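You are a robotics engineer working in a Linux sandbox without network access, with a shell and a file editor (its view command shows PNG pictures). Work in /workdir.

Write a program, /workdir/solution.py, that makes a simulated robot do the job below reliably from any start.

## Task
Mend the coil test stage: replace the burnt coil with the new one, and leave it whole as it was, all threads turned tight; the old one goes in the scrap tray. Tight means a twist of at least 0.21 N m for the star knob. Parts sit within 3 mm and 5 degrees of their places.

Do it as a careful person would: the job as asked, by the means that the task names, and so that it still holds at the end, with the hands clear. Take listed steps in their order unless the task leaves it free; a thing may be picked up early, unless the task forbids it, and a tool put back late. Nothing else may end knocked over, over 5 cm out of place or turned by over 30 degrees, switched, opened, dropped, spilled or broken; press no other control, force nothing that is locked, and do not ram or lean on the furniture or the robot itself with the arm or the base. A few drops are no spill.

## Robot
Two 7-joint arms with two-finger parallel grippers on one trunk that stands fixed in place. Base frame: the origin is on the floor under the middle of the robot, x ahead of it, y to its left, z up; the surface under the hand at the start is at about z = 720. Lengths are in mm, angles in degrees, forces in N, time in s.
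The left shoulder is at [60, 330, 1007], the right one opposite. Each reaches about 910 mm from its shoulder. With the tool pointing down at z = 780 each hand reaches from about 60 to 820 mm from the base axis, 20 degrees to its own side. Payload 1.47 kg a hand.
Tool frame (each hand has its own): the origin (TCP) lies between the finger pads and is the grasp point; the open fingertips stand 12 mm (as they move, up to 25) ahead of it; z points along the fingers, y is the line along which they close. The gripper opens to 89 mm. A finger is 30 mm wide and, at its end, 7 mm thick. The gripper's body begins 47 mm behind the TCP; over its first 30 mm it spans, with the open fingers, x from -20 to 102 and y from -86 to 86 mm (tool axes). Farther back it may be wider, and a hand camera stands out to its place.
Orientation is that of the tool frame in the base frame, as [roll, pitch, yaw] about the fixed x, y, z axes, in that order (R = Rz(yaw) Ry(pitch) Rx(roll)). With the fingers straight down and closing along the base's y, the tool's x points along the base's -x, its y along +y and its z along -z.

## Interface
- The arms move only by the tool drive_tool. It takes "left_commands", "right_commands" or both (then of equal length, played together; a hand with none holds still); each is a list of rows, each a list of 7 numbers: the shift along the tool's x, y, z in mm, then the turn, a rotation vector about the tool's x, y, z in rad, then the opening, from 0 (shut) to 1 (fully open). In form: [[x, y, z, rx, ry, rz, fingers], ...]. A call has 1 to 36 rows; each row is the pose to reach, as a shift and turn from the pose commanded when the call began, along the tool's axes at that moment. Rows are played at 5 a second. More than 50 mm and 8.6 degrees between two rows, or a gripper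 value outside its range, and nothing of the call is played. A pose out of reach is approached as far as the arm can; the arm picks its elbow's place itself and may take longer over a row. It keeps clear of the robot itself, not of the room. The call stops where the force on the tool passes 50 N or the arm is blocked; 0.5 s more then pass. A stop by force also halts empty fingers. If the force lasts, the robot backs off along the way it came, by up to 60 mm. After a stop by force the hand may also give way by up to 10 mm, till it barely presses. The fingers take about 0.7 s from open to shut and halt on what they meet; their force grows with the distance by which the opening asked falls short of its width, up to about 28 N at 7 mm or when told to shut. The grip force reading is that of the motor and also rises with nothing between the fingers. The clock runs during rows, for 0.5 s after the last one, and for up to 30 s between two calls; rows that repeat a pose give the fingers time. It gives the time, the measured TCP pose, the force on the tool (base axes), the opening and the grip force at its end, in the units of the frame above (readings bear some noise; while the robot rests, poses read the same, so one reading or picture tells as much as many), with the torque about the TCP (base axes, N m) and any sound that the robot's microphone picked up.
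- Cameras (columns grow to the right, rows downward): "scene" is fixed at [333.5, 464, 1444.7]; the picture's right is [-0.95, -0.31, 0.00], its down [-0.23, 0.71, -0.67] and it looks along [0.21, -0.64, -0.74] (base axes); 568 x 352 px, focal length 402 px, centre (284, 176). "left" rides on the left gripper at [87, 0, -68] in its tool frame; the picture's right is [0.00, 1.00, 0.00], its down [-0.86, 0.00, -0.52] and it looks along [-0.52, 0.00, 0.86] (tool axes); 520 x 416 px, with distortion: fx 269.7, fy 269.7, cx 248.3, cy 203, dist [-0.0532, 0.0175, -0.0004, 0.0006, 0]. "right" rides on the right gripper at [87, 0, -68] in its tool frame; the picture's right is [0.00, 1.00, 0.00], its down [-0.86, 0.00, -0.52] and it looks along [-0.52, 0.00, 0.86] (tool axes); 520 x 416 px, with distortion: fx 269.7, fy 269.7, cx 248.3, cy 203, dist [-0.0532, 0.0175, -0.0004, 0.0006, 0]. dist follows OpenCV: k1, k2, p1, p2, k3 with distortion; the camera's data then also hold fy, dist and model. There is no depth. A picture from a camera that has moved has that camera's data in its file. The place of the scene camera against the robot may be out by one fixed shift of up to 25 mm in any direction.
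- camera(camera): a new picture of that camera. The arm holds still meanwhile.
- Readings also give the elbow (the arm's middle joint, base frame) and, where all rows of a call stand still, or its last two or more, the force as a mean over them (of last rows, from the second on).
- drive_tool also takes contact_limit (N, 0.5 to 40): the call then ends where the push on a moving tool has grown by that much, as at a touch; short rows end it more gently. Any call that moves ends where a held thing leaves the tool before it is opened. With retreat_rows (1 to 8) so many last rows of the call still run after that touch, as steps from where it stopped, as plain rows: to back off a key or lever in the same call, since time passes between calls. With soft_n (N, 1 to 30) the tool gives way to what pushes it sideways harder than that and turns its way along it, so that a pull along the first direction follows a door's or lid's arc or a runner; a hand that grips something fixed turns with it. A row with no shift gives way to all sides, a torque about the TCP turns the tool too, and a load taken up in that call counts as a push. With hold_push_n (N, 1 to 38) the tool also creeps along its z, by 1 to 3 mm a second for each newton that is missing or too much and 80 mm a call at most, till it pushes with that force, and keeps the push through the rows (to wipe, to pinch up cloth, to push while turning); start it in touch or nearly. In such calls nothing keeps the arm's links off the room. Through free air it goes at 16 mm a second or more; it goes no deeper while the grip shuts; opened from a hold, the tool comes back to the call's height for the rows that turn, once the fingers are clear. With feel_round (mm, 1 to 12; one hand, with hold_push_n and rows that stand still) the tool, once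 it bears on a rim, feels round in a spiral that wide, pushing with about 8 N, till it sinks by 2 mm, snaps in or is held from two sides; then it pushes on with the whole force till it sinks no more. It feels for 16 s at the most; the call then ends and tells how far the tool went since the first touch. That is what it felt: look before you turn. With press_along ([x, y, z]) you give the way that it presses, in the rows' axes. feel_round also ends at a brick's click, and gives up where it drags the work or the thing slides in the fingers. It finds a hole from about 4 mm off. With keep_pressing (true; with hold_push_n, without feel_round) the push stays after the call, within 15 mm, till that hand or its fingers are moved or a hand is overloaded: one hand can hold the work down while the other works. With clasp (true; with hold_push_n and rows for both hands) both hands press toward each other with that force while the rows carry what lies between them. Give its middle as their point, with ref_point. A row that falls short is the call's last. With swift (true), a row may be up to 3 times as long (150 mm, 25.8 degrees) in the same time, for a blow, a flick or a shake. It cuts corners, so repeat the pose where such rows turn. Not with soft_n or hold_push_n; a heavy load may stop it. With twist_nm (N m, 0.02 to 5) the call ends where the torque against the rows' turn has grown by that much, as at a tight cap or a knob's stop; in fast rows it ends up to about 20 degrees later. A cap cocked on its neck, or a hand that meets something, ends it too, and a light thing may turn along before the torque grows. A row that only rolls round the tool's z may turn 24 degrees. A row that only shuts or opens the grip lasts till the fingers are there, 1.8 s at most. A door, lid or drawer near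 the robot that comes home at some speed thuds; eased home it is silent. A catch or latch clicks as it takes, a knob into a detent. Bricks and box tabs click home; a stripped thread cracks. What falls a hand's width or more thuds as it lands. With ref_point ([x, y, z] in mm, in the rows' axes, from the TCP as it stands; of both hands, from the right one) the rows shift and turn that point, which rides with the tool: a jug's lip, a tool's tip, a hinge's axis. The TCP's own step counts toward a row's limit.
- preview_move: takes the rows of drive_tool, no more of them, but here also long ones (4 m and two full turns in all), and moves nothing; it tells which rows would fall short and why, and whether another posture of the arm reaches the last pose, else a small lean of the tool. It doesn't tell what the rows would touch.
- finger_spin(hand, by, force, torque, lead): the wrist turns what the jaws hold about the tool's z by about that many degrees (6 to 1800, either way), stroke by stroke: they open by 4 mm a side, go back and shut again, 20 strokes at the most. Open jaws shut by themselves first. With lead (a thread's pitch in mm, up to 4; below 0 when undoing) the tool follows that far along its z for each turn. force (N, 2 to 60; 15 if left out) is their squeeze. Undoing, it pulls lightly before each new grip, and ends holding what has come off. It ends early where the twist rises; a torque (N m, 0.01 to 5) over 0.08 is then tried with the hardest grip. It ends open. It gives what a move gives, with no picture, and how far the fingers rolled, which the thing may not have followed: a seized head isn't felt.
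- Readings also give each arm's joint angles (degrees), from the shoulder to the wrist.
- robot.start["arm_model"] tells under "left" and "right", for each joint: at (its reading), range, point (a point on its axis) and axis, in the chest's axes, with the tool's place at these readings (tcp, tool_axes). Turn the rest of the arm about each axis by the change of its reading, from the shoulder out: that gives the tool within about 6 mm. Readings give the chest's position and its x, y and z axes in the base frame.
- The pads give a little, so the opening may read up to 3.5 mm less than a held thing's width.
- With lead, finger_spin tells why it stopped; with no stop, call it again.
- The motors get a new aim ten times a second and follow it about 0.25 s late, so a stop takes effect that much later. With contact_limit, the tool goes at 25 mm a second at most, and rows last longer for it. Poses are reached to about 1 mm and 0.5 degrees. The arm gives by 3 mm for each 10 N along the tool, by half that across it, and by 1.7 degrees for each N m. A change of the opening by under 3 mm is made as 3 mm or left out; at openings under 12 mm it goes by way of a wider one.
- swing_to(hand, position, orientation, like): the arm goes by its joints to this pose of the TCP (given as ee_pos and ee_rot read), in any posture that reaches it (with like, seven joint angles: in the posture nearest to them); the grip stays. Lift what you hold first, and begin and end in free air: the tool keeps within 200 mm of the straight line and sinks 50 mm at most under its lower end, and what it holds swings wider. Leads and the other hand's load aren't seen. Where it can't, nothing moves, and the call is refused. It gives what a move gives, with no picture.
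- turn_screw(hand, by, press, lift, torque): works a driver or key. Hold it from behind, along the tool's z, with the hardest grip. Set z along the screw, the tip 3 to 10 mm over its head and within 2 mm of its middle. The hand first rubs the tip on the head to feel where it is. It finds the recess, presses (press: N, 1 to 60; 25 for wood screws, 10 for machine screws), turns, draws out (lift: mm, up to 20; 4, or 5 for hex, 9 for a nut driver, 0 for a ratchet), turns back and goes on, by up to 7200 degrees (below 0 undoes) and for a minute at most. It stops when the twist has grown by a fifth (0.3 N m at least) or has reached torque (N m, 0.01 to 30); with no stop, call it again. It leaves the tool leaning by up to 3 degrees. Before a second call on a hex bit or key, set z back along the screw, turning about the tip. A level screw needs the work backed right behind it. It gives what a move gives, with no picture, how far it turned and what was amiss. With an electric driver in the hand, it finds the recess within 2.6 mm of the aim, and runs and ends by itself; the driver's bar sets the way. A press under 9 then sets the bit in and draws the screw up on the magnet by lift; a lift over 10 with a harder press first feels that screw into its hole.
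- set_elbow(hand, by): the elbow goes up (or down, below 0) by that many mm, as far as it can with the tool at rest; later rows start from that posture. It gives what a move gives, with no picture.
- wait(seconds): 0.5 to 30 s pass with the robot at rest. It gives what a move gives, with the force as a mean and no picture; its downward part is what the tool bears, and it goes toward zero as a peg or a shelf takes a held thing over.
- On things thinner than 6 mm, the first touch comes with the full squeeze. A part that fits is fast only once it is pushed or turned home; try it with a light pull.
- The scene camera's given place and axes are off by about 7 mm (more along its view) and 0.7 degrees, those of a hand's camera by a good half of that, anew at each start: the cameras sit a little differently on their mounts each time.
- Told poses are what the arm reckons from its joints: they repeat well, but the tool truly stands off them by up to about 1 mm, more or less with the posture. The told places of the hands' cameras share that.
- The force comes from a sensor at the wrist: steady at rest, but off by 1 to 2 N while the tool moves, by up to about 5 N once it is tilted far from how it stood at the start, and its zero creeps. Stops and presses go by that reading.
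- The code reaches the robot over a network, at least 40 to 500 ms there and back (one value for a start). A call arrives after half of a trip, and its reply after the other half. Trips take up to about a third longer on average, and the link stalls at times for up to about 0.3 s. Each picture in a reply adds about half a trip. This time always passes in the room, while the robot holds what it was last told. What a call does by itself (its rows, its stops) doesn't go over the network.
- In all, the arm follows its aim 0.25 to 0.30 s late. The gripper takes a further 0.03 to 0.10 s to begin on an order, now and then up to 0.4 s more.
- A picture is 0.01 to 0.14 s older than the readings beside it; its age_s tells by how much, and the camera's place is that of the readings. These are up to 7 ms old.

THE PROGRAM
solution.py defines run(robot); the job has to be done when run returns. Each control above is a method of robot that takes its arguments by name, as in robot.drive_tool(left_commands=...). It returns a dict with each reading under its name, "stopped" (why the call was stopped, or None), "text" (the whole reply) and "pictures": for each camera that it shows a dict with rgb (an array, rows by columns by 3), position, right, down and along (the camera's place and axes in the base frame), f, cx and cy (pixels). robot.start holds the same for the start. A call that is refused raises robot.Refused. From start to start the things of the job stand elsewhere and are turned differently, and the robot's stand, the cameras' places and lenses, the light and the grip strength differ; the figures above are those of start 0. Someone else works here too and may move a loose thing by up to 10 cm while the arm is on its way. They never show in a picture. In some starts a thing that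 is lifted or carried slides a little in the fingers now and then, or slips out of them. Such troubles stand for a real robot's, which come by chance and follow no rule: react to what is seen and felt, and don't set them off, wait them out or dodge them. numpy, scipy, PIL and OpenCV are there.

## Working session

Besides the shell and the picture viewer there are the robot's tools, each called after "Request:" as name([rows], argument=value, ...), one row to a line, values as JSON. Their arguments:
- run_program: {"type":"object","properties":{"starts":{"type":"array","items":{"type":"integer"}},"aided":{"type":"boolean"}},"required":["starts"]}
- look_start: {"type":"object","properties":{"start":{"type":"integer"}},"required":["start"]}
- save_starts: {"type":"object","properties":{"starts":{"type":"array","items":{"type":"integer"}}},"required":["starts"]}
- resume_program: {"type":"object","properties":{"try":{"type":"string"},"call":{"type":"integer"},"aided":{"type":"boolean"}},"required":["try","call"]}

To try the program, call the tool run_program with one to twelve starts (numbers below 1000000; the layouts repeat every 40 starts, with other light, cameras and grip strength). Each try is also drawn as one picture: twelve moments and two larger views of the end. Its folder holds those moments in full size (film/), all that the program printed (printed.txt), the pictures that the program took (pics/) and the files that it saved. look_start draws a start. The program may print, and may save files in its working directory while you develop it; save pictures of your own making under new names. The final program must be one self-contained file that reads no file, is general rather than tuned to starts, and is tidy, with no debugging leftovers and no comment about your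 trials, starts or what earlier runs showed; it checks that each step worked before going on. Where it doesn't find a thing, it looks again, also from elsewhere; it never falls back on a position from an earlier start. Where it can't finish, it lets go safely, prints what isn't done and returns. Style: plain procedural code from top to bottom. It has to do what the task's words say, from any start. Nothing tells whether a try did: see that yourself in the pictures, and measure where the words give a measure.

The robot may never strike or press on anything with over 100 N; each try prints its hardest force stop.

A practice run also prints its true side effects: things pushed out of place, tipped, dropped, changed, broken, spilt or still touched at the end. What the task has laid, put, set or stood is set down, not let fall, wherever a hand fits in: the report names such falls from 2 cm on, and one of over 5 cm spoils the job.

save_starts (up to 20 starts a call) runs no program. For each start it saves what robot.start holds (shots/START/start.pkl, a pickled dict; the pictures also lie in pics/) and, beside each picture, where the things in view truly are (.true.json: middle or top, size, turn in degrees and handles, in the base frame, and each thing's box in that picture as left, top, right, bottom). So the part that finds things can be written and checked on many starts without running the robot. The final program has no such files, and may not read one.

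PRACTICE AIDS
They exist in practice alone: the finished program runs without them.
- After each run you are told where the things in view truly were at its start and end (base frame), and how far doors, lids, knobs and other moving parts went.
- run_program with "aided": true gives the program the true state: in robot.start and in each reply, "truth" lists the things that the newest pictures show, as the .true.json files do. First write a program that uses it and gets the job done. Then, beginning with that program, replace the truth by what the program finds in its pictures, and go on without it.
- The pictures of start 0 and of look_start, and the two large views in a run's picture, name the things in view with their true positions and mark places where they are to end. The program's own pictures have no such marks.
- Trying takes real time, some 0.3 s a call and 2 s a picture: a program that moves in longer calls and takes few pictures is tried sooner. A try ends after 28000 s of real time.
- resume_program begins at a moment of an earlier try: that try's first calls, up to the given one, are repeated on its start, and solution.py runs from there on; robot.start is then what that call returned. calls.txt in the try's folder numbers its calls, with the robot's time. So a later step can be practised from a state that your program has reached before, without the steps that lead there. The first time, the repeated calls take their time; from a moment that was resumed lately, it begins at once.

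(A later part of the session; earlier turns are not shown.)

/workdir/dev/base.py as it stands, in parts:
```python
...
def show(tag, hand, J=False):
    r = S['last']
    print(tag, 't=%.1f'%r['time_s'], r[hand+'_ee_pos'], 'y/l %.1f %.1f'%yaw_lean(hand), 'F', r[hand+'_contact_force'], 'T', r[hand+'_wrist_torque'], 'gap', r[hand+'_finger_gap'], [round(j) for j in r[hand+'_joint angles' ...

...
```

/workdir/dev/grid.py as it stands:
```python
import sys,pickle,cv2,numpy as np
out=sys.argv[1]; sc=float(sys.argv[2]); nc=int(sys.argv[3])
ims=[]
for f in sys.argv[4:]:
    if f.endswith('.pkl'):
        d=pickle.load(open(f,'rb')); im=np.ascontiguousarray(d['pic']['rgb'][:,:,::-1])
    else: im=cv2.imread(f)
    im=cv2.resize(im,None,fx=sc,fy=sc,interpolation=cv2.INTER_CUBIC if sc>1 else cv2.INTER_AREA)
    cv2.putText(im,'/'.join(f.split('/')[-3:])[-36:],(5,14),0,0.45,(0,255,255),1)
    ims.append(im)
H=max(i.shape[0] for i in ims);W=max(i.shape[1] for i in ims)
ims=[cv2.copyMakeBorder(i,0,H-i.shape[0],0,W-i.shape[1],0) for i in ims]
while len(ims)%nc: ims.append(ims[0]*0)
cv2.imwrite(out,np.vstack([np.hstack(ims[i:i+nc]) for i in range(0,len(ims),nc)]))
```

View /workdir/dev/a.png

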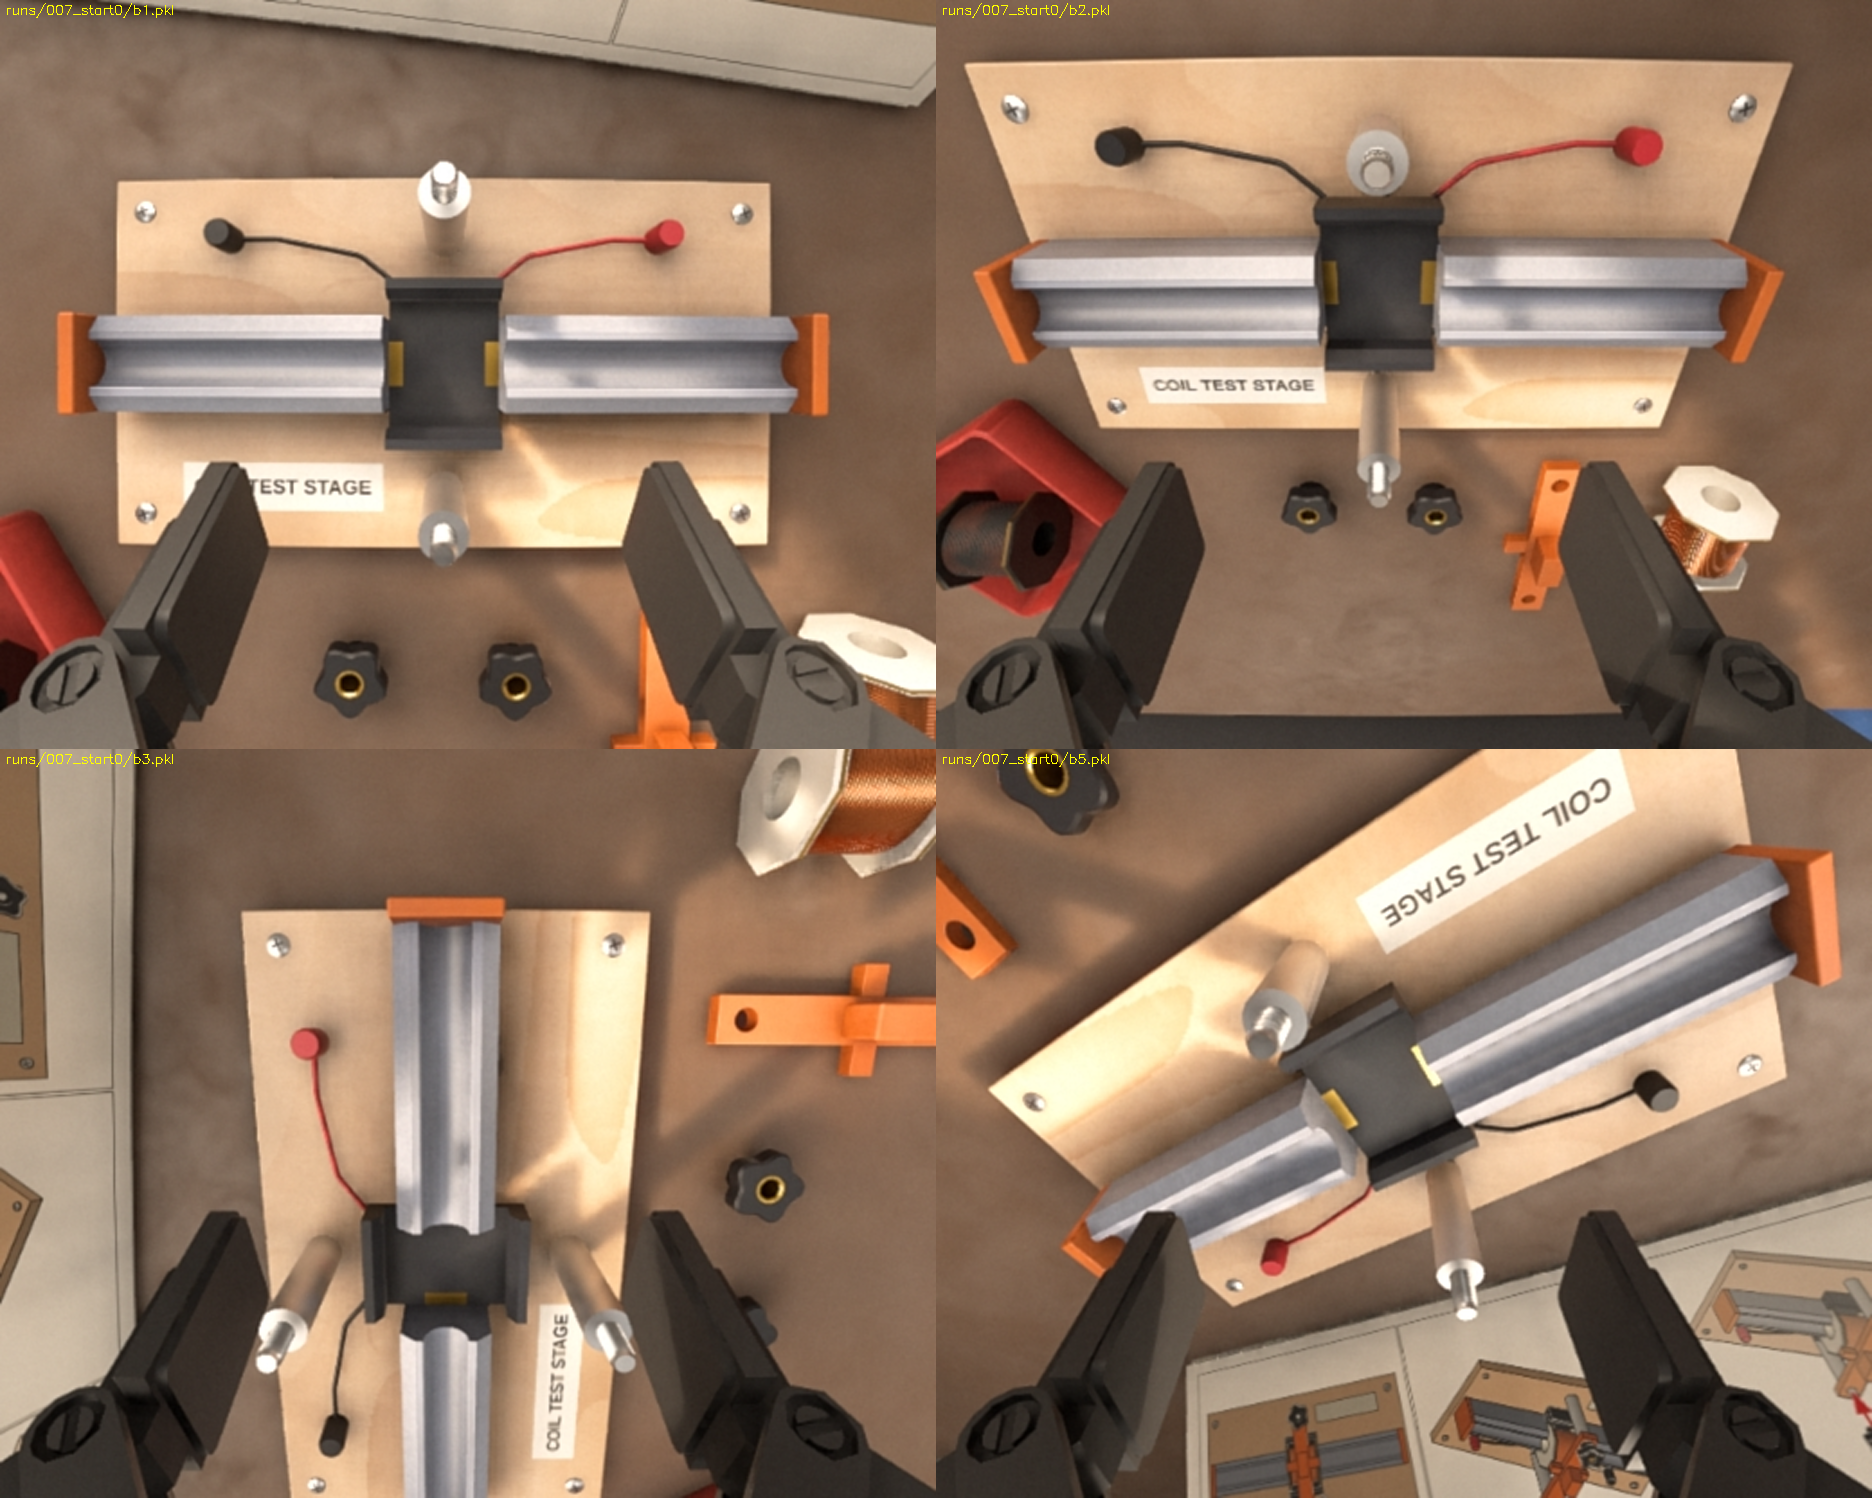

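View /workdir/dev/b.png

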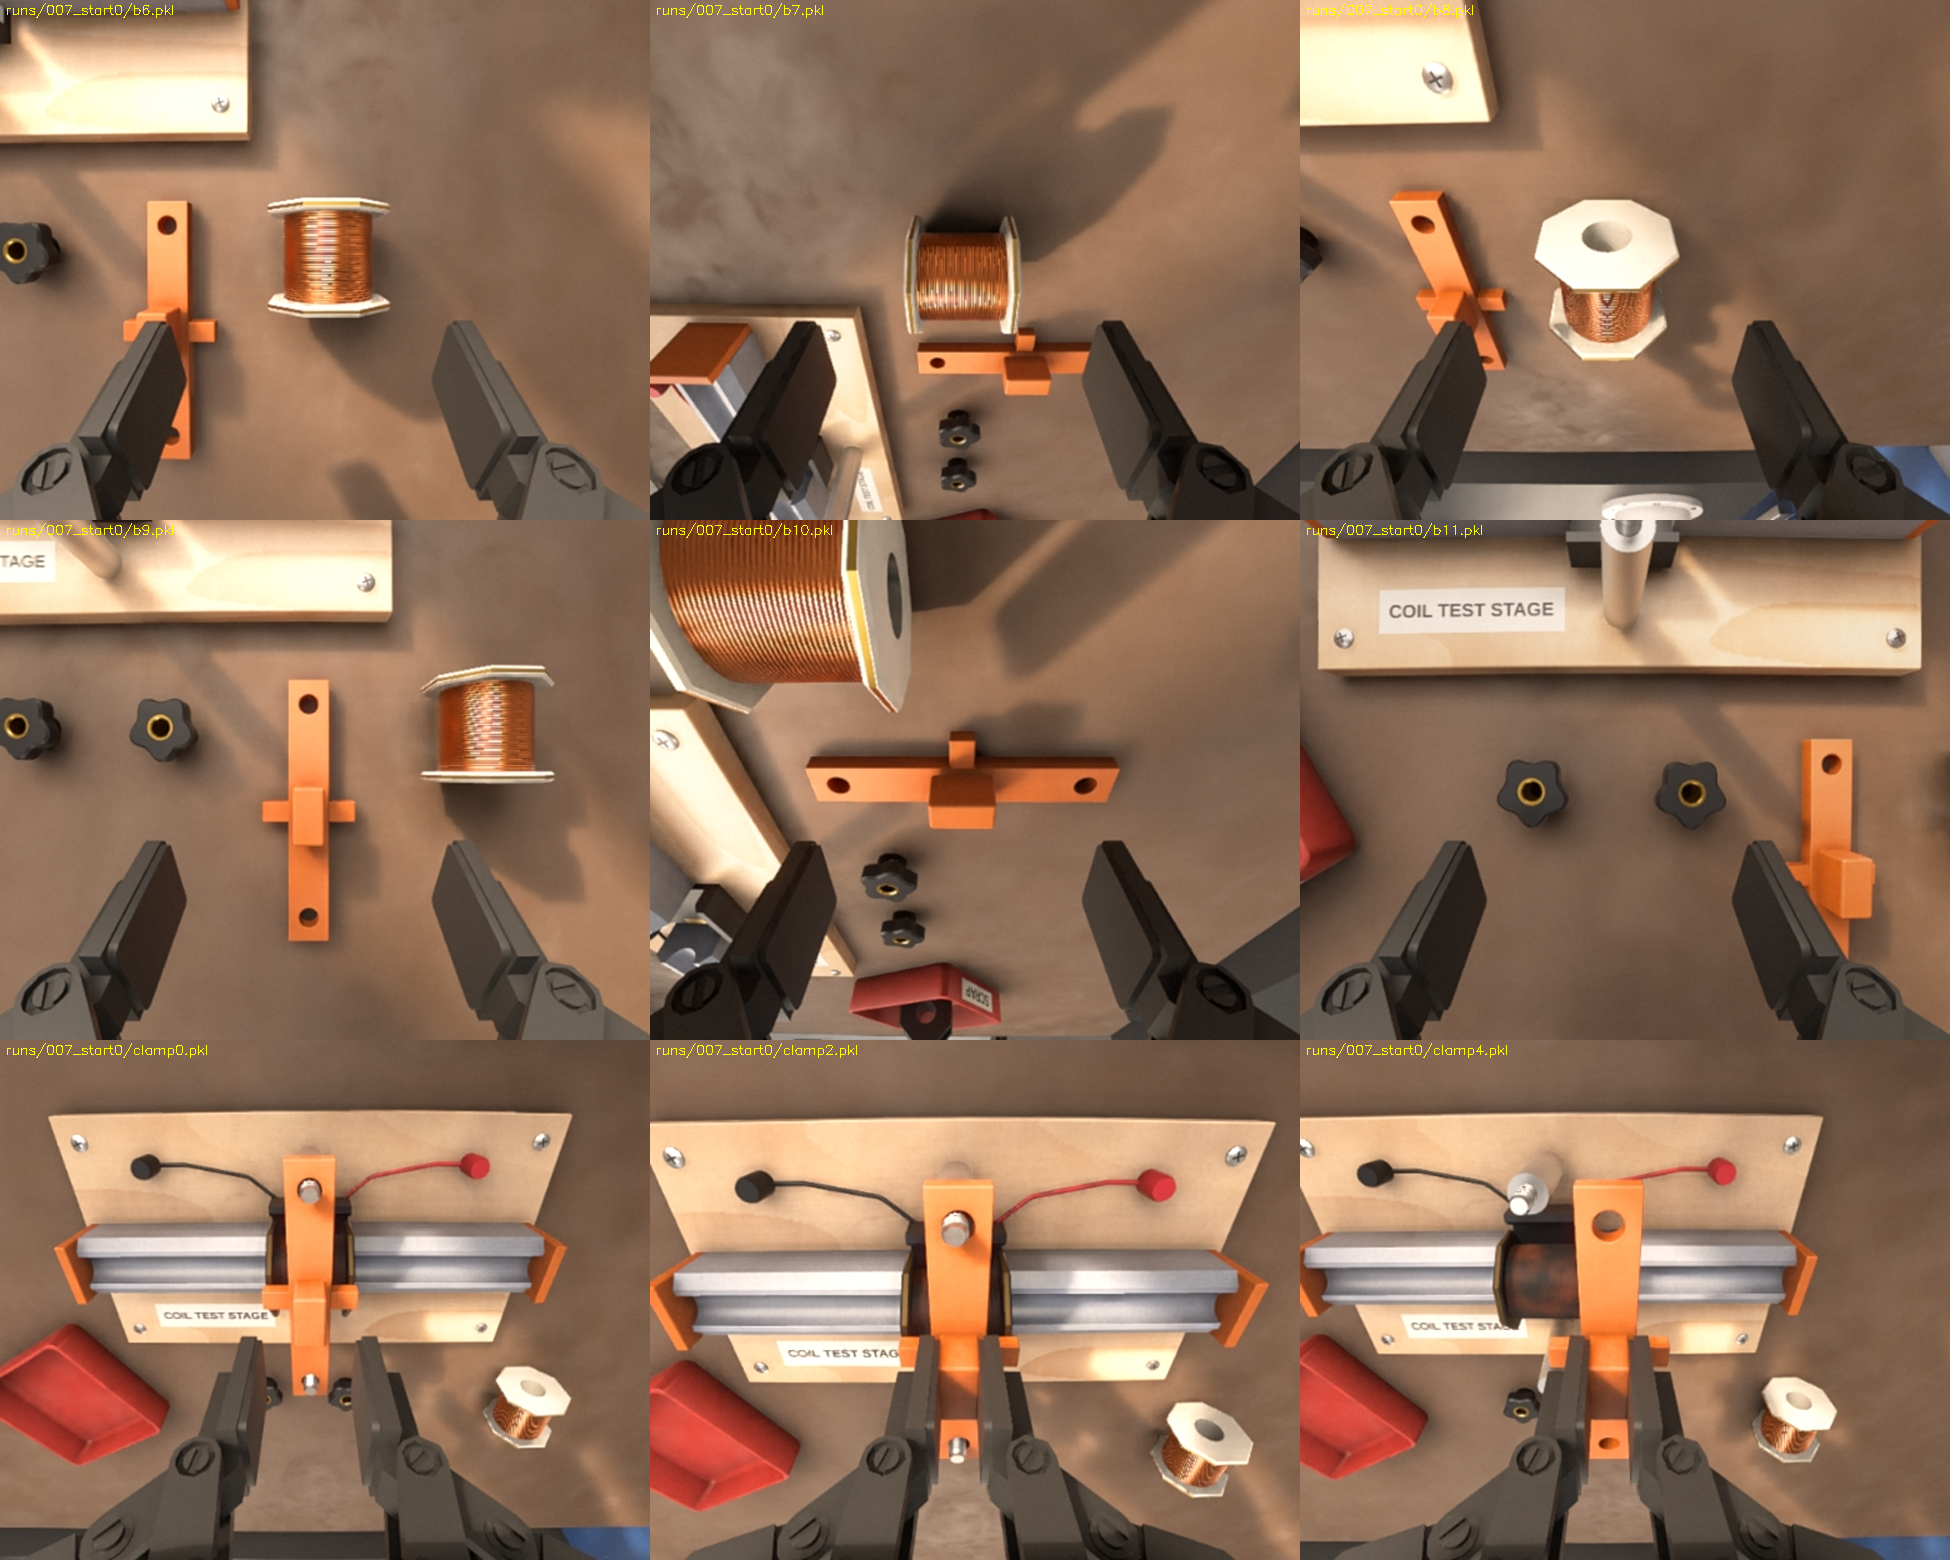

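```bash
cd /workdir; cat > dev/ortho.py <<'EOF'
import sys,pickle,cv2,numpy as np
def load(f):
    d=pickle.load(open(f,'rb')); p=d['pic']
    K=np.array([[p['f'],0,p['cx']],[0,p.get('fy',p['f']),p['cy']],[0,0,1.]])
    rgb=cv2.undistort(p['rgb'],K,np.array(p.get('dist',[0]*5),float))
    return dict(rgb=rgb,K=K,R=np.array([p['right'],p['down'],p['along']]).T,t=np.array(p['position'],float),truth=d['truth'],state=d['state'])
if __name__=='__main__':
    d=pickle.load(open('runs/007_start0/b1.pkl','rb'))
    print({k:v for k,v in d['pic'].items() if k!='rgb'})
    for t in d['truth']: print(t)
    d=pickle.load(open('runs/011_start41/cal_right1.pkl','rb'))
    for t in d['truth']: print(t)
    d=pickle.load(open('shots/3/start.pkl','rb'))
    print({k:v for k,v in d['pictures']['scene'].items() if k!='rgb'})
EOF
python3 dev/ortho.py; python3 dev/grid.py dev/a.png 3.6 1 runs/007_start0/b1.pkl
```

```text
{'position': array([615.2, -99.4, 933.3]), 'right': array([ 0.003, -1.   ,  0.001]), 'down': array([-1.e+00, -3.e-03,  7.e-04]), 'along': array([-7.e-04, -1.e-03, -1.e+00]), 'f': 269.7, 'cx': 248.3, 'cy': 203.0, 'fy': 269.7, 'dist': array([-0.0532,  0.0175, -0.0004,  0.0006,  0.    ]), 'model': 'radial', 'age_s': 0.107}
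{'name': 'new coil', 'centre': [478.0, -278.0, 745.0], 'size': [44.0, 50.0, 50.0], 'yaw': -180.0, 'tilt': 0, 'foot_top_z': [720.0, 770.0]}
{'name': 'coil clamp', 'centre': [440.0, -199.0, 733.0], 'size': [46.0, 130.0, 26.0], 'yaw': -90.0, 'tilt': 0, 'foot_top_z': [720.0, 746.0]}
{'name': 'star knob', 'centre': [480.0, -130.0, 729.0], 'size': [31.0, 29.0, 18.0], 'yaw': -180.0, 'tilt': 0, 'foot_top_z': [720.0, 738.0]}
{'name': 'star knob', 'centre': [481.0, -61.0, 729.0], 'size': [31.0, 29.0, 18.0], 'yaw': 179.0, 'tilt': 0, 'foot_top_z': [720.0, 738.0]}
{'name': 'burnt coil', 'centre': [474.0, 105.0, 749.0], 'size': [44.0, 50.0, 50.0], 'yaw': -90.0, 'tilt': 0, 'foot_top_z': [724.0, 774.0]}
{'name': 'scrap', 'top': [473.0, 105.0, 724.0], 'size': [109.0, 109.0], 'yaw': -60.0}
{'name': 'scrap tray', 'centre': [473.0, 105.0, 735.0], 'size': [115.0, 115.0, 30.0], 'yaw': -60.0, 'tilt': 0, 'foot_top_z': [720.0, 750.0]}
{'name': 'leaflet', 'centre': [853.0, -115.0, 853.0], 'size': [420.0, 193.0, 265.0], 'yaw': -97.0, 'tilt': 0, 'foot_top_z': [720.0, 985.0]}
{'name': 'red magnet', 'centre': [465.0, 450.0, 730.0], 'size': [15.0, 15.0, 20.0], 'yaw': -90.0, 'tilt': 0, 'foot_top_z': [720.0, 740.0]}
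{'name': 'blue magnet', 'centre': [480.0, 505.0, 730.0], 'size': [15.0, 15.0, 20.0], 'yaw': -90.0, 'tilt': 0, 'foot_top_z': [720.0, 740.0]}
{'name': 'thumb nut', 'centre': [595.0, 455.0, 727.0], 'size': [28.0, 28.0, 15.0], 'yaw': -90.0, 'tilt': 0, 'foot_top_z': [720.0, 735.0]}
{'name': 'ball bearing', 'centre': [555.0, 555.0, 725.0], 'size': [32.0, 32.0, 10.0], 'yaw': -90.0, 'tilt': 0, 'foot_top_z': [720.0, 730.0]}
{'name': 'thumb nut', 'centre': [625.0, 515.0, 727.0], 'size': [28.0, 28.0, 15.0], 'yaw': -90.0, 'tilt': 0, 'foot_top_z': [720.0, 735.0]}
{'name': 'rotor sensor', 'centre': [705.0, 445.0, 737.0], 'size': [21.0, 14.0, 23.0], 'yaw': -90.0, 'tilt': 0, 'foot_top_z': [726.0, 749.0]}
{'name': 'terminal block', 'centre': [545.0, -515.0, 741.0], 'size': [26.0, 15.0, 32.0], 'yaw': -90.0, 'tilt': 0, 'foot_top_z': [725.0, 757.0]}
{'name': 'sensor holder', 'centre': [705.0, 445.0, 726.0], 'size': [50.0, 50.0, 12.0], 'yaw': -90.0, 'tilt': 0, 'foot_top_z': [720.0, 732.0]}
{'name': 'new coil', 'centre': [435.0, -184.0, 745.0], 'size': [44.0, 50.0, 50.0], 'yaw': -101.0, 'tilt': 0, 'foot_top_z': [720.0, 770.0]}
{'name': 'coil clamp', 'centre': [615.0, 0.0, 799.0], 'size': [46.0, 130.0, 26.0], 'yaw': -90.0, 'tilt': 0, 'foot_top_z': [786.0, 812.0]}
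{'name': 'star knob', 'centre': [562.0, 0.0, 803.0], 'size': [31.0, 29.0, 18.0], 'yaw': -90.0, 'tilt': 0, 'foot_top_z': [794.0, 812.0]}
{'name': 'star knob', 'centre': [668.0, 0.0, 803.0], 'size': [31.0, 29.0, 18.0], 'yaw': -90.0, 'tilt': 0, 'foot_top_z': [794.0, 812.0]}
{'name': 'burnt coil', 'centre': [615.0, 0.0, 761.0], 'size': [44.0, 50.0, 50.0], 'yaw': -90.0, 'tilt': 0, 'foot_top_z': [736.0, 786.0]}
{'name': 'scrap', 'top': [625.0, 247.0, 724.0], 'size': [109.0, 109.0], 'yaw': -75.0}
{'name': 'leaflet', 'centre': [816.0, 56.0, 853.0], 'size': [420.0, 193.0, 265.0], 'yaw': -92.0, 'tilt': 0, 'foot_top_z': [720.0, 985.0]}
{'name': 'scrap tray', 'centre': [625.0, 247.0, 735.0], 'size': [115.0, 115.0, 30.0], 'yaw': -75.0, 'tilt': 0, 'foot_top_z': [720.0, 750.0]}
{'name': 'red magnet', 'centre': [465.0, 550.0, 730.0], 'size': [15.0, 15.0, 20.0], 'yaw': -90.0, 'tilt': 0, 'foot_top_z': [720.0, 740.0]}
{'name': 'blue magnet', 'centre': [480.0, 605.0, 730.0], 'size': [15.0, 15.0, 20.0], 'yaw': -90.0, 'tilt': 0, 'foot_top_z': [720.0, 740.0]}
{'name': 'thumb nut', 'centre': [595.0, 555.0, 727.0], 'size': [28.0, 28.0, 15.0], 'yaw': -90.0, 'tilt': 0, 'foot_top_z': [720.0, 735.0]}
{'name': 'ball bearing', 'centre': [555.0, 655.0, 725.0], 'size': [32.0, 32.0, 10.0], 'yaw': -90.0, 'tilt': 0, 'foot_top_z': [720.0, 730.0]}
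{'name': 'thumb nut', 'centre': [625.0, 615.0, 727.0], 'size': [28.0, 28.0, 15.0], 'yaw': -90.0, 'tilt': 0, 'foot_top_z': [720.0, 735.0]}
{'name': 'rotor sensor', 'centre': [705.0, 545.0, 737.0], 'size': [21.0, 14.0, 23.0], 'yaw': -90.0, 'tilt': 0, 'foot_top_z': [726.0, 749.0]}
{'name': 'sensor holder', 'centre': [705.0, 545.0, 726.0], 'size': [50.0, 50.0, 12.0], 'yaw': -90.0, 'tilt': 0, 'foot_top_z': [720.0, 732.0]}
{'name': 'blue relay', 'centre': [615.0, -415.0, 744.0], 'size': [28.0, 28.0, 38.0], 'yaw': -90.0, 'tilt': 0, 'foot_top_z': [725.0, 763.0]}
{'position': array([ 250.9, -587.5, 1407.8]), 'right': array([ 0.8512, -0.5249,  0.    ]), 'down': array([-0.3519, -0.5706, -0.742 ]), 'along': array([ 0.3895,  0.6316, -0.6704]), 'f': 449.3, 'cx': 284.0, 'cy': 176.0, 'age_s': 0.029}
```

View /workdir/dev/a.png

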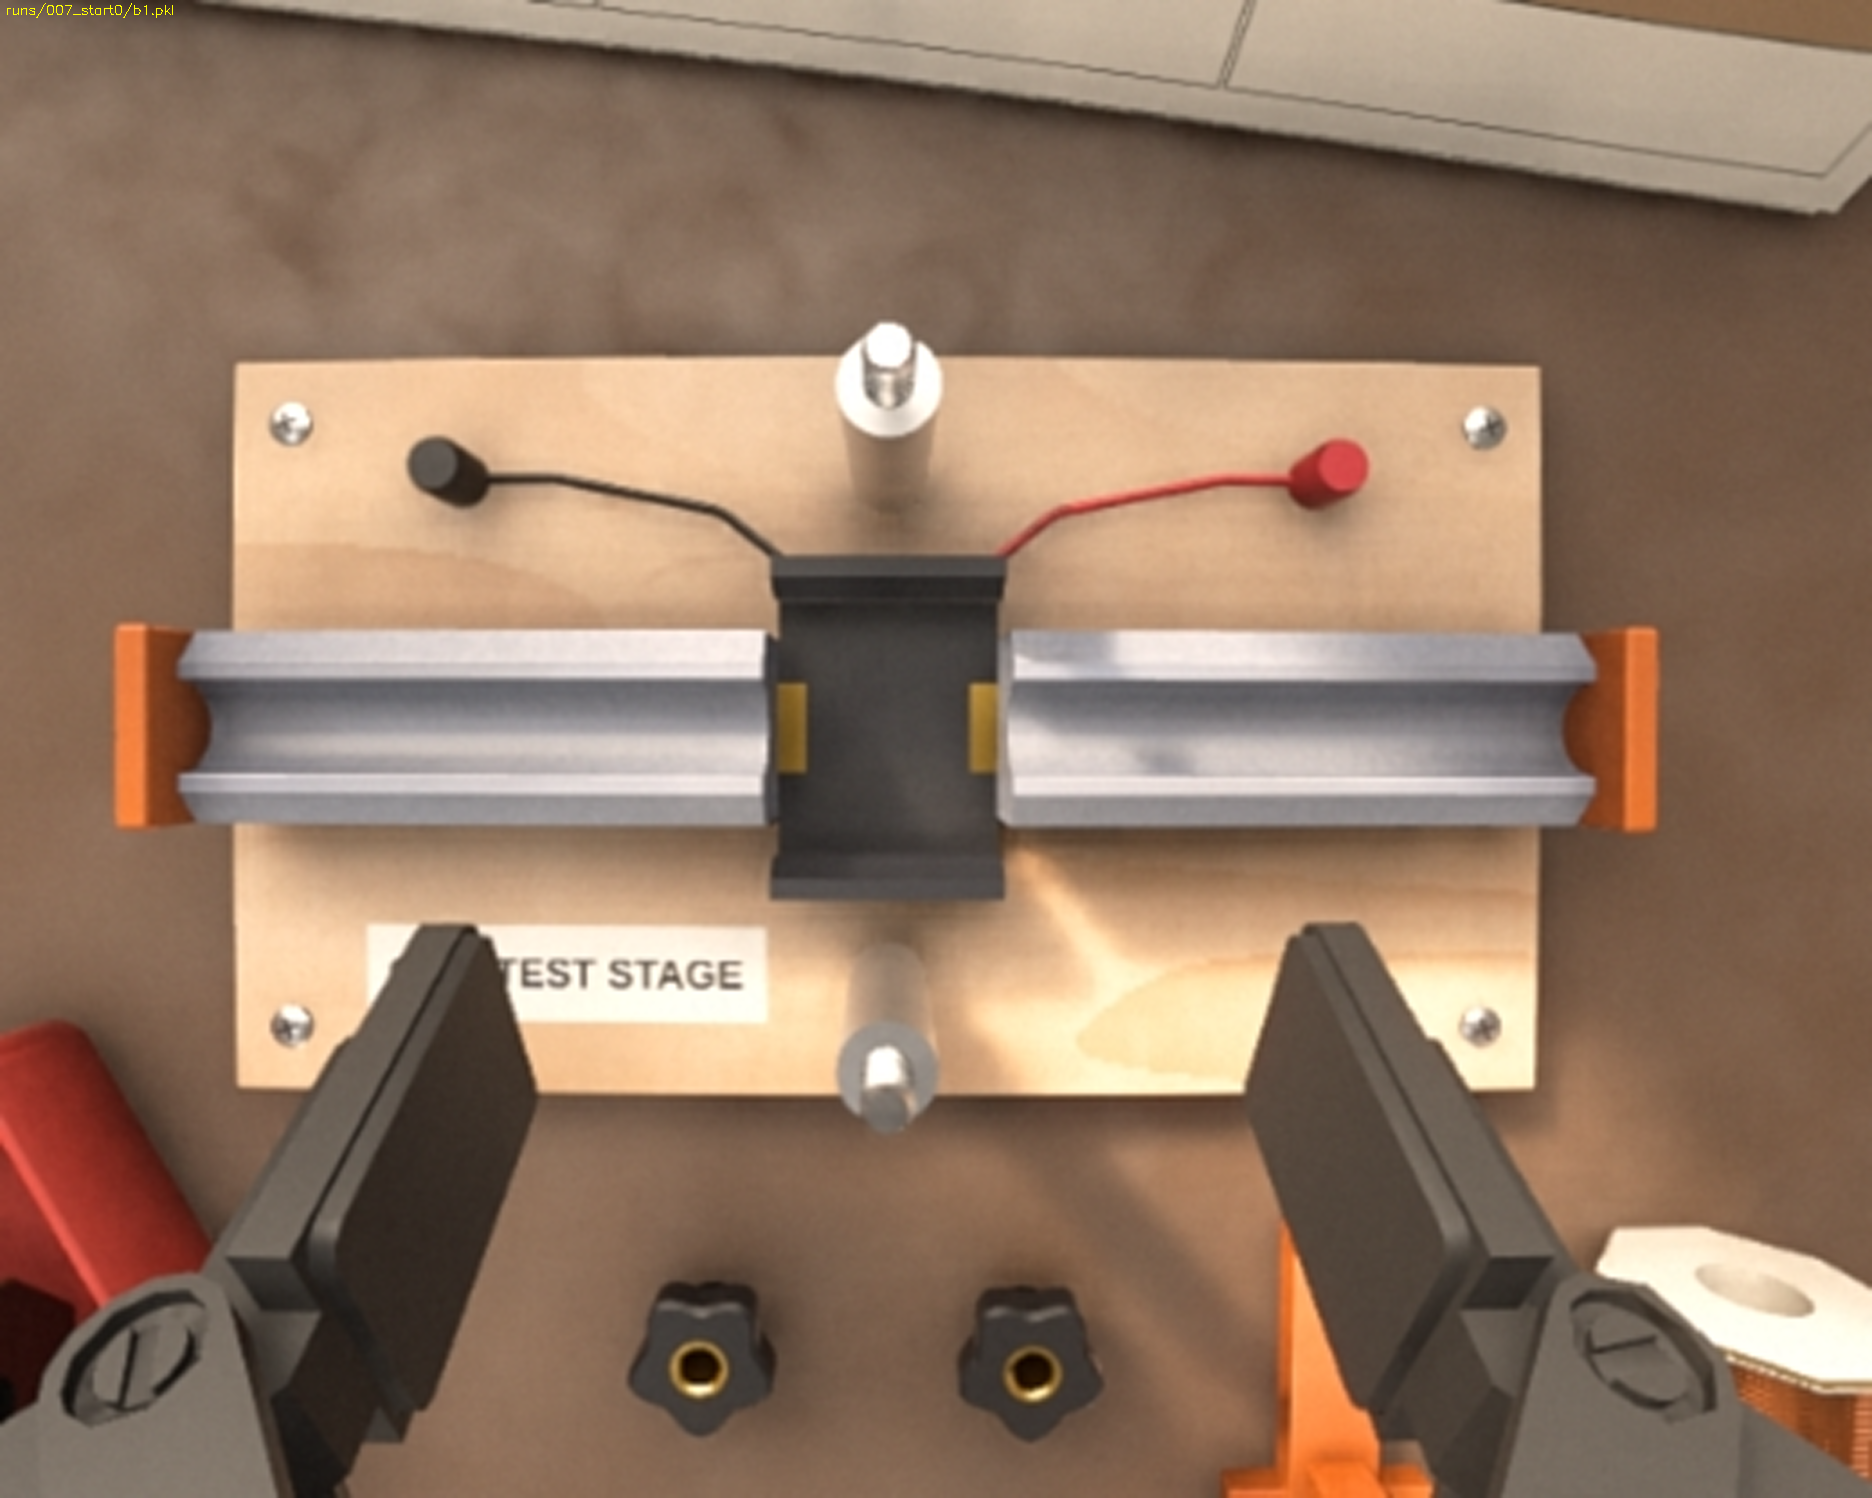

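```bash
cd /workdir; cat > dev/tri.py <<'EOF'
import sys,pickle,cv2,numpy as np
def ray(f,uv):
    p=pickle.load(open(f'runs/007_start0/{f}.pkl','rb'))['pic']
    K=np.array([[p['f'],0,p['cx']],[0,p['fy'],p['cy']],[0,0,1.]])
    x=cv2.undistortPoints(np.array([[uv]],float),K,p['dist'])[0,0]
    d=np.array([p['right'],p['down'],p['along']]).T@[*x,1]
    return p['position'],d/np.linalg.norm(d)
def tri(*obs):
    A=np.zeros((3,3));b=np.zeros(3)
    for f,uv in obs:
        o,d=ray(f,uv); P=np.eye(3)-np.outer(d,d); A+=P;b+=P@o
    return np.linalg.solve(A,b)
b1=lambda u,v:('b1',((u+.5)/3.6-.5,(v+.5)/3.6-.5))
b2=lambda u,v:('b2',((u-936+.5)/1.8-.5,(v+.5)/1.8-.5))
b3=lambda u,v:('b3',((u+.5)/1.8-.5,(v-749+.5)/1.8-.5))
b5=lambda u,v:('b5',((u-936+.5)/1.8-.5,(v-749+.5)/1.8-.5))
c=np.array([615,-100,0])
for n,o in {'board+-':(b1(1540,367),b2(1792,63),b3(243,911),b5(1233,1305)),'board--':(b1(1535,1087),b2(1660,428),b3(650,912),b5(989,1090)),
 'stop+-':(b1(1657,628),b2(1783,272),b3(388,899)),'stop--':(b1(1657,830),b2(1743,362),b3(504,899)),
 'cradle++':(b1(772,556),b2(1314,208),b3(364,1320)),'cradle-+':(b1(771,898),b2(1326,369),b3(528,1320)),
 'post+':(b1(889,383),b2(1378,161),b3(283,1326),b5(1460,1275)),'post-':(b1(888,1073),b2(1379,468),b3(608,1326),b5(1275,1018)),
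 'stud+':(b1(889,343),b2(1378,174),b3(266,1362),b5(1467,1312)),
 'railtop+-':(b1(1595,680),b2(1747,287),b3(419,922)),'railtop--':(b1(1595,778),b2(1724,322),b3(472,922)),'railsh+-':(b1(1578,634),b2(1740,257),b3(393,925)),
 'red':(b1(1342,465),b2(1645,146),b3(307,1043),b5(1273,1261)),'screw+-':(b1(1483,427),b2(1743,107),b3(278,945),b5(1234,1285))}.items():
    print(n,(tri(*o)-c).round(1))
EOF
python3 dev/tri.py
```

```text
board+- [  79.1 -139.6  728.2]
board-- [ -76.2 -138.3  730.3]
stop+- [  18.7 -134.   767. ]
stop-- [ -16.8 -134.3  766.3]
cradle++ [ 34.2  23.7 746.2]
cradle-+ [-32.5  23.9 744.9]
post+ [5.420e+01 4.000e-01 7.841e+02]
post- [-5.220e+01  6.000e-01  7.837e+02]
stud+ [5.370e+01 7.000e-01 8.002e+02]
railtop+- [  10.  -128.9  759.3]
railtop-- [  -7.3 -130.6  754.4]
railsh+- [  18.9 -129.   752.7]
red [ 53.5 -90.  739.5]
screw+- [  65.6 -126.7  729.5]
```

```bash
cd /workdir; cat > dev/prof.py <<'EOF'
import pickle,numpy as np
np.set_printoptions(linewidth=200)
for f,sl in (('runs/007_start0/b1.pkl',(200,slice(27,47))),('runs/007_start0/b1.pkl',(slice(148,162),240)),('runs/007_start0/b1.pkl',(380,slice(168,192)))):
    im=pickle.load(open(f,'rb'))['pic']['rgb']; print(im[sl].T)
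for s in (42,43,44,45,47,71):
    im=pickle.load(open(f'runs/011_start{s}/cal_right2.pkl','rb'))['pic']['rgb']; print(s); print(im[235:245,222:242].mean(0).round().astype(int).T, im[380:400,240:260].reshape(-1,3).std(0).round(1))
EOF
python3 dev/prof.py
```

```text
[[134 135 135 139 165 212 236 241 244 243 243 242 227 186 146 128 125 124 120 117]
 [103 104 102  98 104 126 132 130 130 129 130 132 125  95  69  59  61  62  59  57]
 [ 81  81  79  71  68  77  72  66  65  64  65  69  70  49  30  25  30  33  31  30]]
[[143 144 143 144 145 136 101  83  81  80  82  79  50  41]
 [113 115 115 115 118 113  86  75  76  76  77  75  45  39]
 [ 90  92  91  92  96  96  74  69  71  72  74  72  43  37]]
[[135 136 134 133 133 130 108  66  57  64  68  68  67  67  68  68  68  87 140 174 131  65  32  33]
 [105 105 104 103 103 103  85  52  48  58  64  64  62  61  63  62  60  71 112 139  99  39  12  16]
 [ 84  85  85  83  84  85  71  42  42  55  61  61  59  58  60  58  50  47  70  83  47   2   0   0]]
42
[[159 168 158 145 147 147 143 140 140 140 141 139 140 139 139 139 138 139 140 140]
 [ 88  93  87  84 103 116 118 116 116 117 117 115 116 116 116 116 115 115 116 117]
 [ 50  53  49  52  76  93  97  96  97  98  98  96  96  95  95  95  95  96  96  96]] [53.5 44.3 34.8]
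43
[[238 236 234 235 239 246 198 208 215 218 233 252 255 254 254 254 254 254 254 254]
 [211 210 208 208 209 202 136 133 133 131 142 164 172 172 171 171 171 171 172 171]
 [187 187 185 185 185 176 107 102  98  91  99 120 129 130 130 129 128 128 129 128]] [21.5 25.1 27.7]
44
[[249 247 246 249 253 254 234 216 220 231 245 252 252 252 253 253 252 253 253 254]
 [225 223 223 224 225 215 172 132 125 132 145 154 157 158 159 159 159 158 159 160]
 [187 185 184 186 186 174 126  82  68  70  80  88  92  93  94  95  94  94  94  95]] [14.3 14.4 14.7]
45
[[130 128 127 128 128 127 127 129 127 127 127 128 127 126 127 128 129 131 132 133]
 [107 108 108 110 110 109 110 111 109 109 108 109 108 106 108 108 109 112 113 114]
 [ 95  97  96  98  98  98  98  99  97  97  96  96  95  94  95  96  97  99 100 101]] [41.5 36.5 33.1]
47
[[165 166 167 150 132 143 159 172 179 180 180 180 180 180 181 180 180 180 179 179]
 [144 144 139 113  84  83  91 101 107 107 108 108 108 108 108 108 108 108 107 107]
 [125 125 121  93  60  55  59  65  71  72  72  73  73  72  73  73  73  72  71  71]] [10.  11.4 12.7]
71
[[147 138 135 134 134 135 135 134 135 136 136 137 136 137 136 136 138 139 140 140]
 [108 112 115 115 115 115 115 114 116 115 116 116 116 116 116 116 117 117 118 119]
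 [ 83  92  96  96  95  95  96  95  96  96  96  96  95  96  95  95  97  97  97  97]] [45.3 38.  30.8]
```

```bash
cd /workdir; cat > dev/geo0.py <<'EOF'
import numpy as np, cv2, pickle
from scipy.spatial.transform import Rotation as Rot
from scipy.ndimage import map_coordinates

def frame(position=(0,0,0), yaw=0.):
    T=np.eye(4); T[:3,:3]=Rot.from_euler('z',yaw,degrees=True).as_matrix(); T[:3,3]=position; return T
def step(v):
    T=np.eye(4); T[:3,3]=v[:3]; T[:3,:3]=Rot.from_rotvec(np.radians(v[3:])).as_matrix(); return T
def apply(T,p): return p@T[:3,:3].T+T[:3,3]
inv=np.linalg.inv

def prism(colour, outline, low, high, axis=2, pitch=3.):
    order={2:[0,1,2],1:[0,2,1]}[axis]
    a=np.asarray(outline,float); n=len(a); b=np.roll(a,-1,0); d=b-a
    side=np.c_[d[:,1],-d[:,0],np.zeros(n)]/np.linalg.norm(d,axis=1)[:,None]
    normals=np.r_[side,[[0,0,-1],[0,0,1]]]
    offsets=np.r_[(side[:,:2]*a).sum(1),-low,high]
    S=[]
    for i in range(n):
        for p,q,f,g in (([*a[i],low],[*b[i],low],i,n),([*a[i],high],[*b[i],high],i,n+1),([*a[i],low],[*a[i],high],i,(i-1)%n)):
            p,q=np.array(p),np.array(q); L=np.linalg.norm(q-p)
            if L<0.5: continue
            m=max(1,int(L/pitch))
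            S+=[[p+(q-p)*(k+.5)/m,(q-p)/L,normals[f],normals[g]] for k in range(m)]
    return dict(colour=colour,normals=normals[:,order],offsets=offsets,edges=np.array(S)[:,:,order])
def box(colour,x,y,z,**k):
    x,y=sorted(x),sorted(y)
    return prism(colour,[(x[0],y[0]),(x[1],y[0]),(x[1],y[1]),(x[0],y[1])],min(z),max(z),**k)
def polygon(r,n,x=0,y=0):
    a=(np.arange(n)+.5)*2*np.pi/n
    return np.c_[x+r*np.cos(a)/np.cos(np.pi/n),y+r*np.sin(a)/np.cos(np.pi/n)]
def placed(solids,T):
    out=[]
    for s in solids:
        n=s['normals']@T[:3,:3].T; e=s['edges']@T[:3,:3].T; e[:,0]+=T[:3,3]
        out.append(dict(colour=s['colour'],normals=n,offsets=s['offsets']+n@T[:3,3],edges=e))
    return out
def first_hit(solids,eye,rays):
    best=np.full(len(rays),np.inf); which=np.full(len(rays),-1)
    for i,s in enumerate(solids):
        rate=rays@s['normals'].T
        with np.errstate(divide='ignore',invalid='ignore'):
            t=(s['offsets']-s['normals']@eye)/rate
        near=np.where(rate<0,t,-np.inf).max(1); far=np.where(rate>=0,t,np.inf).min(1)
        hit=(near<far)&(near>0)&(near<best)
        best[hit]=near[hit]; which[hit]=i
    return which

def D(**k): return k
DIM=D(bx=78,by=140,bz=12,sx=18,sy0=129,sy1=135,sz=49,rx=18,rsh=33,rtx=10,rz=41,ry=23,cx=33.5,cy=23,cz=28,tz=22,tr=5,ty=90,tx=53,
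      kr=6.5,kl=5.5,kc=10,khub=9,clx=65,cly=10,ccx=5,ccy=23,cbx=13,cby=7,fl=25,ft=3,fy=22,wr=21)
def stage(d=DIM):
    s=[box('wood',(-d['bx'],d['bx']),(-d['by'],d['by']),(0,d['bz']),pitch=6)]
    s.append(box('dark',(-d['cx'],d['cx']),(-d['cy'],d['cy']),(d['bz'],16)))
    for k in (-1,1):
        s.append(box('orange',(-d['sx'],d['sx']),(k*d['sy0'],k*d['sy1']),(d['bz'],d['sz'])))
        s.append(prism('steel',[(-d['rx'],d['bz']),(d['rx'],d['bz']),(d['rx'],d['rsh']),(d['rtx'],d['rz']),(-d['rtx'],d['rz']),(-d['rx'],d['rsh'])],*sorted((k*d['ry'],k*d['sy0'])),axis=1,pitch=5))
        s.append(box('dark',(k*29,k*d['cx']),(-d['cy'],d['cy']),(d['bz'],d['cz'])))
        s.append(prism('red' if k<0 else 'dark',polygon(d['tr'],12,d['tx'],k*d['ty']),d['bz'],d['tz']))
        s.append(prism('post',polygon(8,12,k*53),d['bz'],66))
        s.append(prism('post',polygon(4,12,k*53),66,82))
    return s
def knob(d=DIM):
    s=[prism('dark',polygon(d['khub'],16),0,9),prism('dark',polygon(12,16),9,18),prism('brass',polygon(d['kr'],20),18,18.2)]
    for a in np.radians(np.arange(5)*72): s.append(prism('dark',polygon(d['kl'],12,d['kc']*np.cos(a),d['kc']*np.sin(a)),9,18))
    return s
def clamp(d=DIM):
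    return [box('orange',(-d['clx'],d['clx']),(-d['cly'],d['cly']),(0,8)),box('orange',(-d['ccx'],d['ccx']),(-d['ccy'],d['ccy']),(0,8)),box('orange',(-d['cbx'],d['cbx']),(-d['cby'],d['cby']),(8,26))]
def coil(flange,wire,d=DIM):
    return [prism(wire,polygon(d['wr'],24),d['ft']-d['fy'],d['fy']-d['ft'],axis=1)]+[prism(flange,polygon(d['fl'],8),*sorted((k*d['fy'],k*(d['fy']-d['ft']))),axis=1) for k in (-1,1)]
def tip(gap): return 12+np.sqrt(55**2-(35.465-(89-gap)/2)**2)-42.04
def fingers(gap):
    t=tip(gap)
    return [s for k in (-1,1) for s in (box('hand',(-16,16),(k*(gap/2-.5),k*(gap/2+9)),(t-60,t+1),pitch=99),box('hand',(-16,16),(k*(gap/2-.5),k*(gap/2+14)),(t-60,t-15),pitch=99),box('hand',(-20,20),(k*(gap/2-.5),k*(gap/2+45)),(t-100,t-38),pitch=99))]

def load(f):
    d=pickle.load(open(f,'rb')); p=d['pic']
    K=np.array([[p['f'],0,p['cx']],[0,p.get('fy',p['f']),p['cy']],[0,0,1.]])
    rgb=cv2.undistort(p['rgb'],K,np.array(p.get('dist',[0]*5),float))
    T=np.eye(4); T[:3,:3]=Rot.from_matrix(np.array([p['right'],p['down'],p['along']]).T).as_matrix(); T[:3,3]=p['position']
    st=d['state']
    h=min(('left','right'),key=lambda h:np.linalg.norm(np.array(st[h+'_ee_pos'])-T[:3,3]))
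    H=np.eye(4); H[:3,:3]=Rot.from_euler('xyz',st[h+'_ee_rot'],degrees=True).as_matrix(); H[:3,3]=st[h+'_ee_pos']
    return dict(rgb=rgb.astype(np.float32),K=K,told=T,pose=T,tool=H,hand=h,gap=st[h+'_finger_gap'],truth=d['truth'],name=f)
def project(v,pts,T=None):
    q=apply(inv(v['pose'] if T is None else T),pts)@v['K'].T
    return q[...,:2]/q[...,2:]
def hand_solids(v):
    return placed(fingers(v['gap']),v['pose']@inv(v['told'])@v['tool']@step(np.zeros(6))) if False else placed(fingers(v['gap']),v['tool'])
def contour(v,solids,others=()):
    eye=v['pose'][:3,3]; every=list(solids)+list(others)
    col=np.array([s['colour'] for s in every]+['table'])
    e=np.concatenate([s['edges'] for s in solids]); own=np.concatenate([[i]*len(s['edges']) for i,s in enumerate(solids)])
    idx=np.arange(len(e))
    ray=e[:,0]-eye
    keep=(ray*e[:,2]).sum(1)*(ray*e[:,3]).sum(1)<0
    e,own,ray,idx=e[keep],own[keep],ray[keep],idx[keep]
    out=np.cross(e[:,1],ray); out/=np.linalg.norm(out,axis=1)[:,None]; out*=np.sign((out*(e[:,2]+e[:,3])).sum(1))[:,None]
    px=np.linalg.norm(ray,axis=1)[:,None]/v['K'][0,0]
    a=first_hit(every,eye,ray-0.1*out); b=first_hit(every,eye,ray+2*px*out); a2=first_hit(every,eye,ray-2*px*out)
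    uv=project(v,e[:,0]); t=project(v,e[:,0]+e[:,1]*.1)-uv; n=t[:,::-1]*[1,-1]; n/=np.linalg.norm(n,axis=1)[:,None]+1e-12
    n*=np.sign((n*(project(v,e[:,0]+out)-uv)).sum(1))[:,None]
    H,W=v['rgb'].shape[:2]
    keep=(a==own)&(col[a2]==col[own])&(col[b]!=col[own])&(col[b]!='hand')&(uv>4).all(1)&(uv<[W-5,H-5]).all(1)&(ray@v['pose'][:3,2]>20)&(col[own]!='post')
    return dict(p=e[keep,0],uv=uv[keep],n=n[keep],inside=col[own][keep],outside=col[b][keep],idx=idx[keep],own=own[keep])
def sample(im,uv):
    uv=np.asarray(uv,np.float32); sh=uv.shape[:-1]; uv=uv.reshape(sh[0],-1,2)
    return cv2.remap(im,uv[...,0],uv[...,1],cv2.INTER_LINEAR,borderMode=cv2.BORDER_REPLICATE).reshape(*sh,*im.shape[2:])
def edges(v,c,reach):
    s=np.arange(-reach-1,reach+1.01,.5)
    prof=sample(v['rgb'],c['uv'][:,None]+s[None,:,None]*c['n'][:,None])
    g=np.linalg.norm(prof[:,4:]-prof[:,:-4],axis=2); s=s[2:-2]
    k=np.argmax(g*np.exp(-.5*(s/reach)**2),1).clip(1,len(s)-2); i=np.arange(len(k))
    a,b,cc=g[i,k-1],g[i,k],g[i,k+1]
    ok=(b>=a)&(b>=cc)&(b>12)
    return s[k]+.25*(a-cc)/np.minimum(a-2*b+cc,-1e-6),ok
def draw(v,cs,name=None,sc=3):
    im=cv2.resize(v['rgb'].astype(np.uint8)[:,:,::-1],None,fx=sc,fy=sc,interpolation=cv2.INTER_CUBIC)
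    for c in cs:
        for u,k in zip(c['uv'],c.get('good',np.ones(len(c['uv']),bool))): cv2.circle(im,tuple(int(round(x*16)) for x in (u+.5)*sc-.5),24,(0,255,0) if k else (255,0,255),-1,cv2.LINE_AA,4)
    if name: cv2.imwrite(name,im)
    return im
def tru(v,name): return [t for t in v['truth'] if t['name']==name]
EOF
cat > dev/cal0.py <<'EOF'
from geo0 import *
def scene_of(v,d=DIM,stage_at=None):
    """all solids in base frame from the truth"""
    S=placed(stage(d),frame([*stage_at,720]))
    for t in v['truth']:
        c=np.array(t['centre'] if 'centre' in t else t['top'])
        if t['name']=='star knob': S+=placed(knob(d),frame(c-[0,0,9],t['yaw']))
        if t['name']=='coil clamp': S+=placed(clamp(d),frame(c-[0,0,13],t['yaw']+90))
        if t['name']=='burnt coil': S+=placed(coil('dark','dark',d),frame(c,t['yaw']+90))
        if t['name']=='new coil': S+=placed(coil('white','copper',d),frame(c,t['yaw']+90))
    return S
def calibrate(views,at,d=DIM,m=None):
    m=np.zeros(6) if m is None else m
    for reach in (9,7,5,3,2,2):
        rows=[]
        for v in views:
            v['pose']=v['told']@step(m)
            c=contour(v,scene_of(v,d,at),hand_solids(v)); s,ok=edges(v,c,reach)
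            J=np.array([((project(v,c['p'],v['told']@step(m+e*.01))-c['uv'])*c['n']).sum(1)/.01 for e in np.eye(6)]).T
            rows.append(np.c_[J,s][ok])
        A=np.concatenate(rows); J,s=A[:,:6],A[:,6]; x=np.zeros(6)
        for k in range(8):
            w=1/(1+((s-J@x)/(reach/4))**2); x=np.linalg.solve(J.T*w@J+np.diag([.1]*3+[5]*3),J.T*w@s)
        m=m+x
    for v in views: v['pose']=v['told']@step(m)
    return m,np.median(abs(s-J@x))
if __name__=='__main__':
    V=[load(f'../runs/007_start0/{n}.pkl') for n in 'a1 a2 a3 a4 b0 b1 b2 b3 b4 b5 b6 b9'.split()]
    print(calibrate(V,(615,-100)))
    ims=[draw(v,[contour(v,scene_of(v,DIM,(615,-100)),hand_solids(v))],sc=1.8) for v in (V[1],V[3],V[7],V[11])]
    cv2.imwrite('a.png',np.vstack([np.hstack(ims[:2]),np.hstack(ims[2:])]))
EOF
cd dev; time python3 cal0.py
```

```text
(array([ 1.07821198, -0.5509356 , -1.55338223, -0.51375529,  0.21816974,
       -0.02075479]), np.float64(0.4690109252697897))
real	0m5.449s
user	0m5.318s
sys	0m0.184s
```

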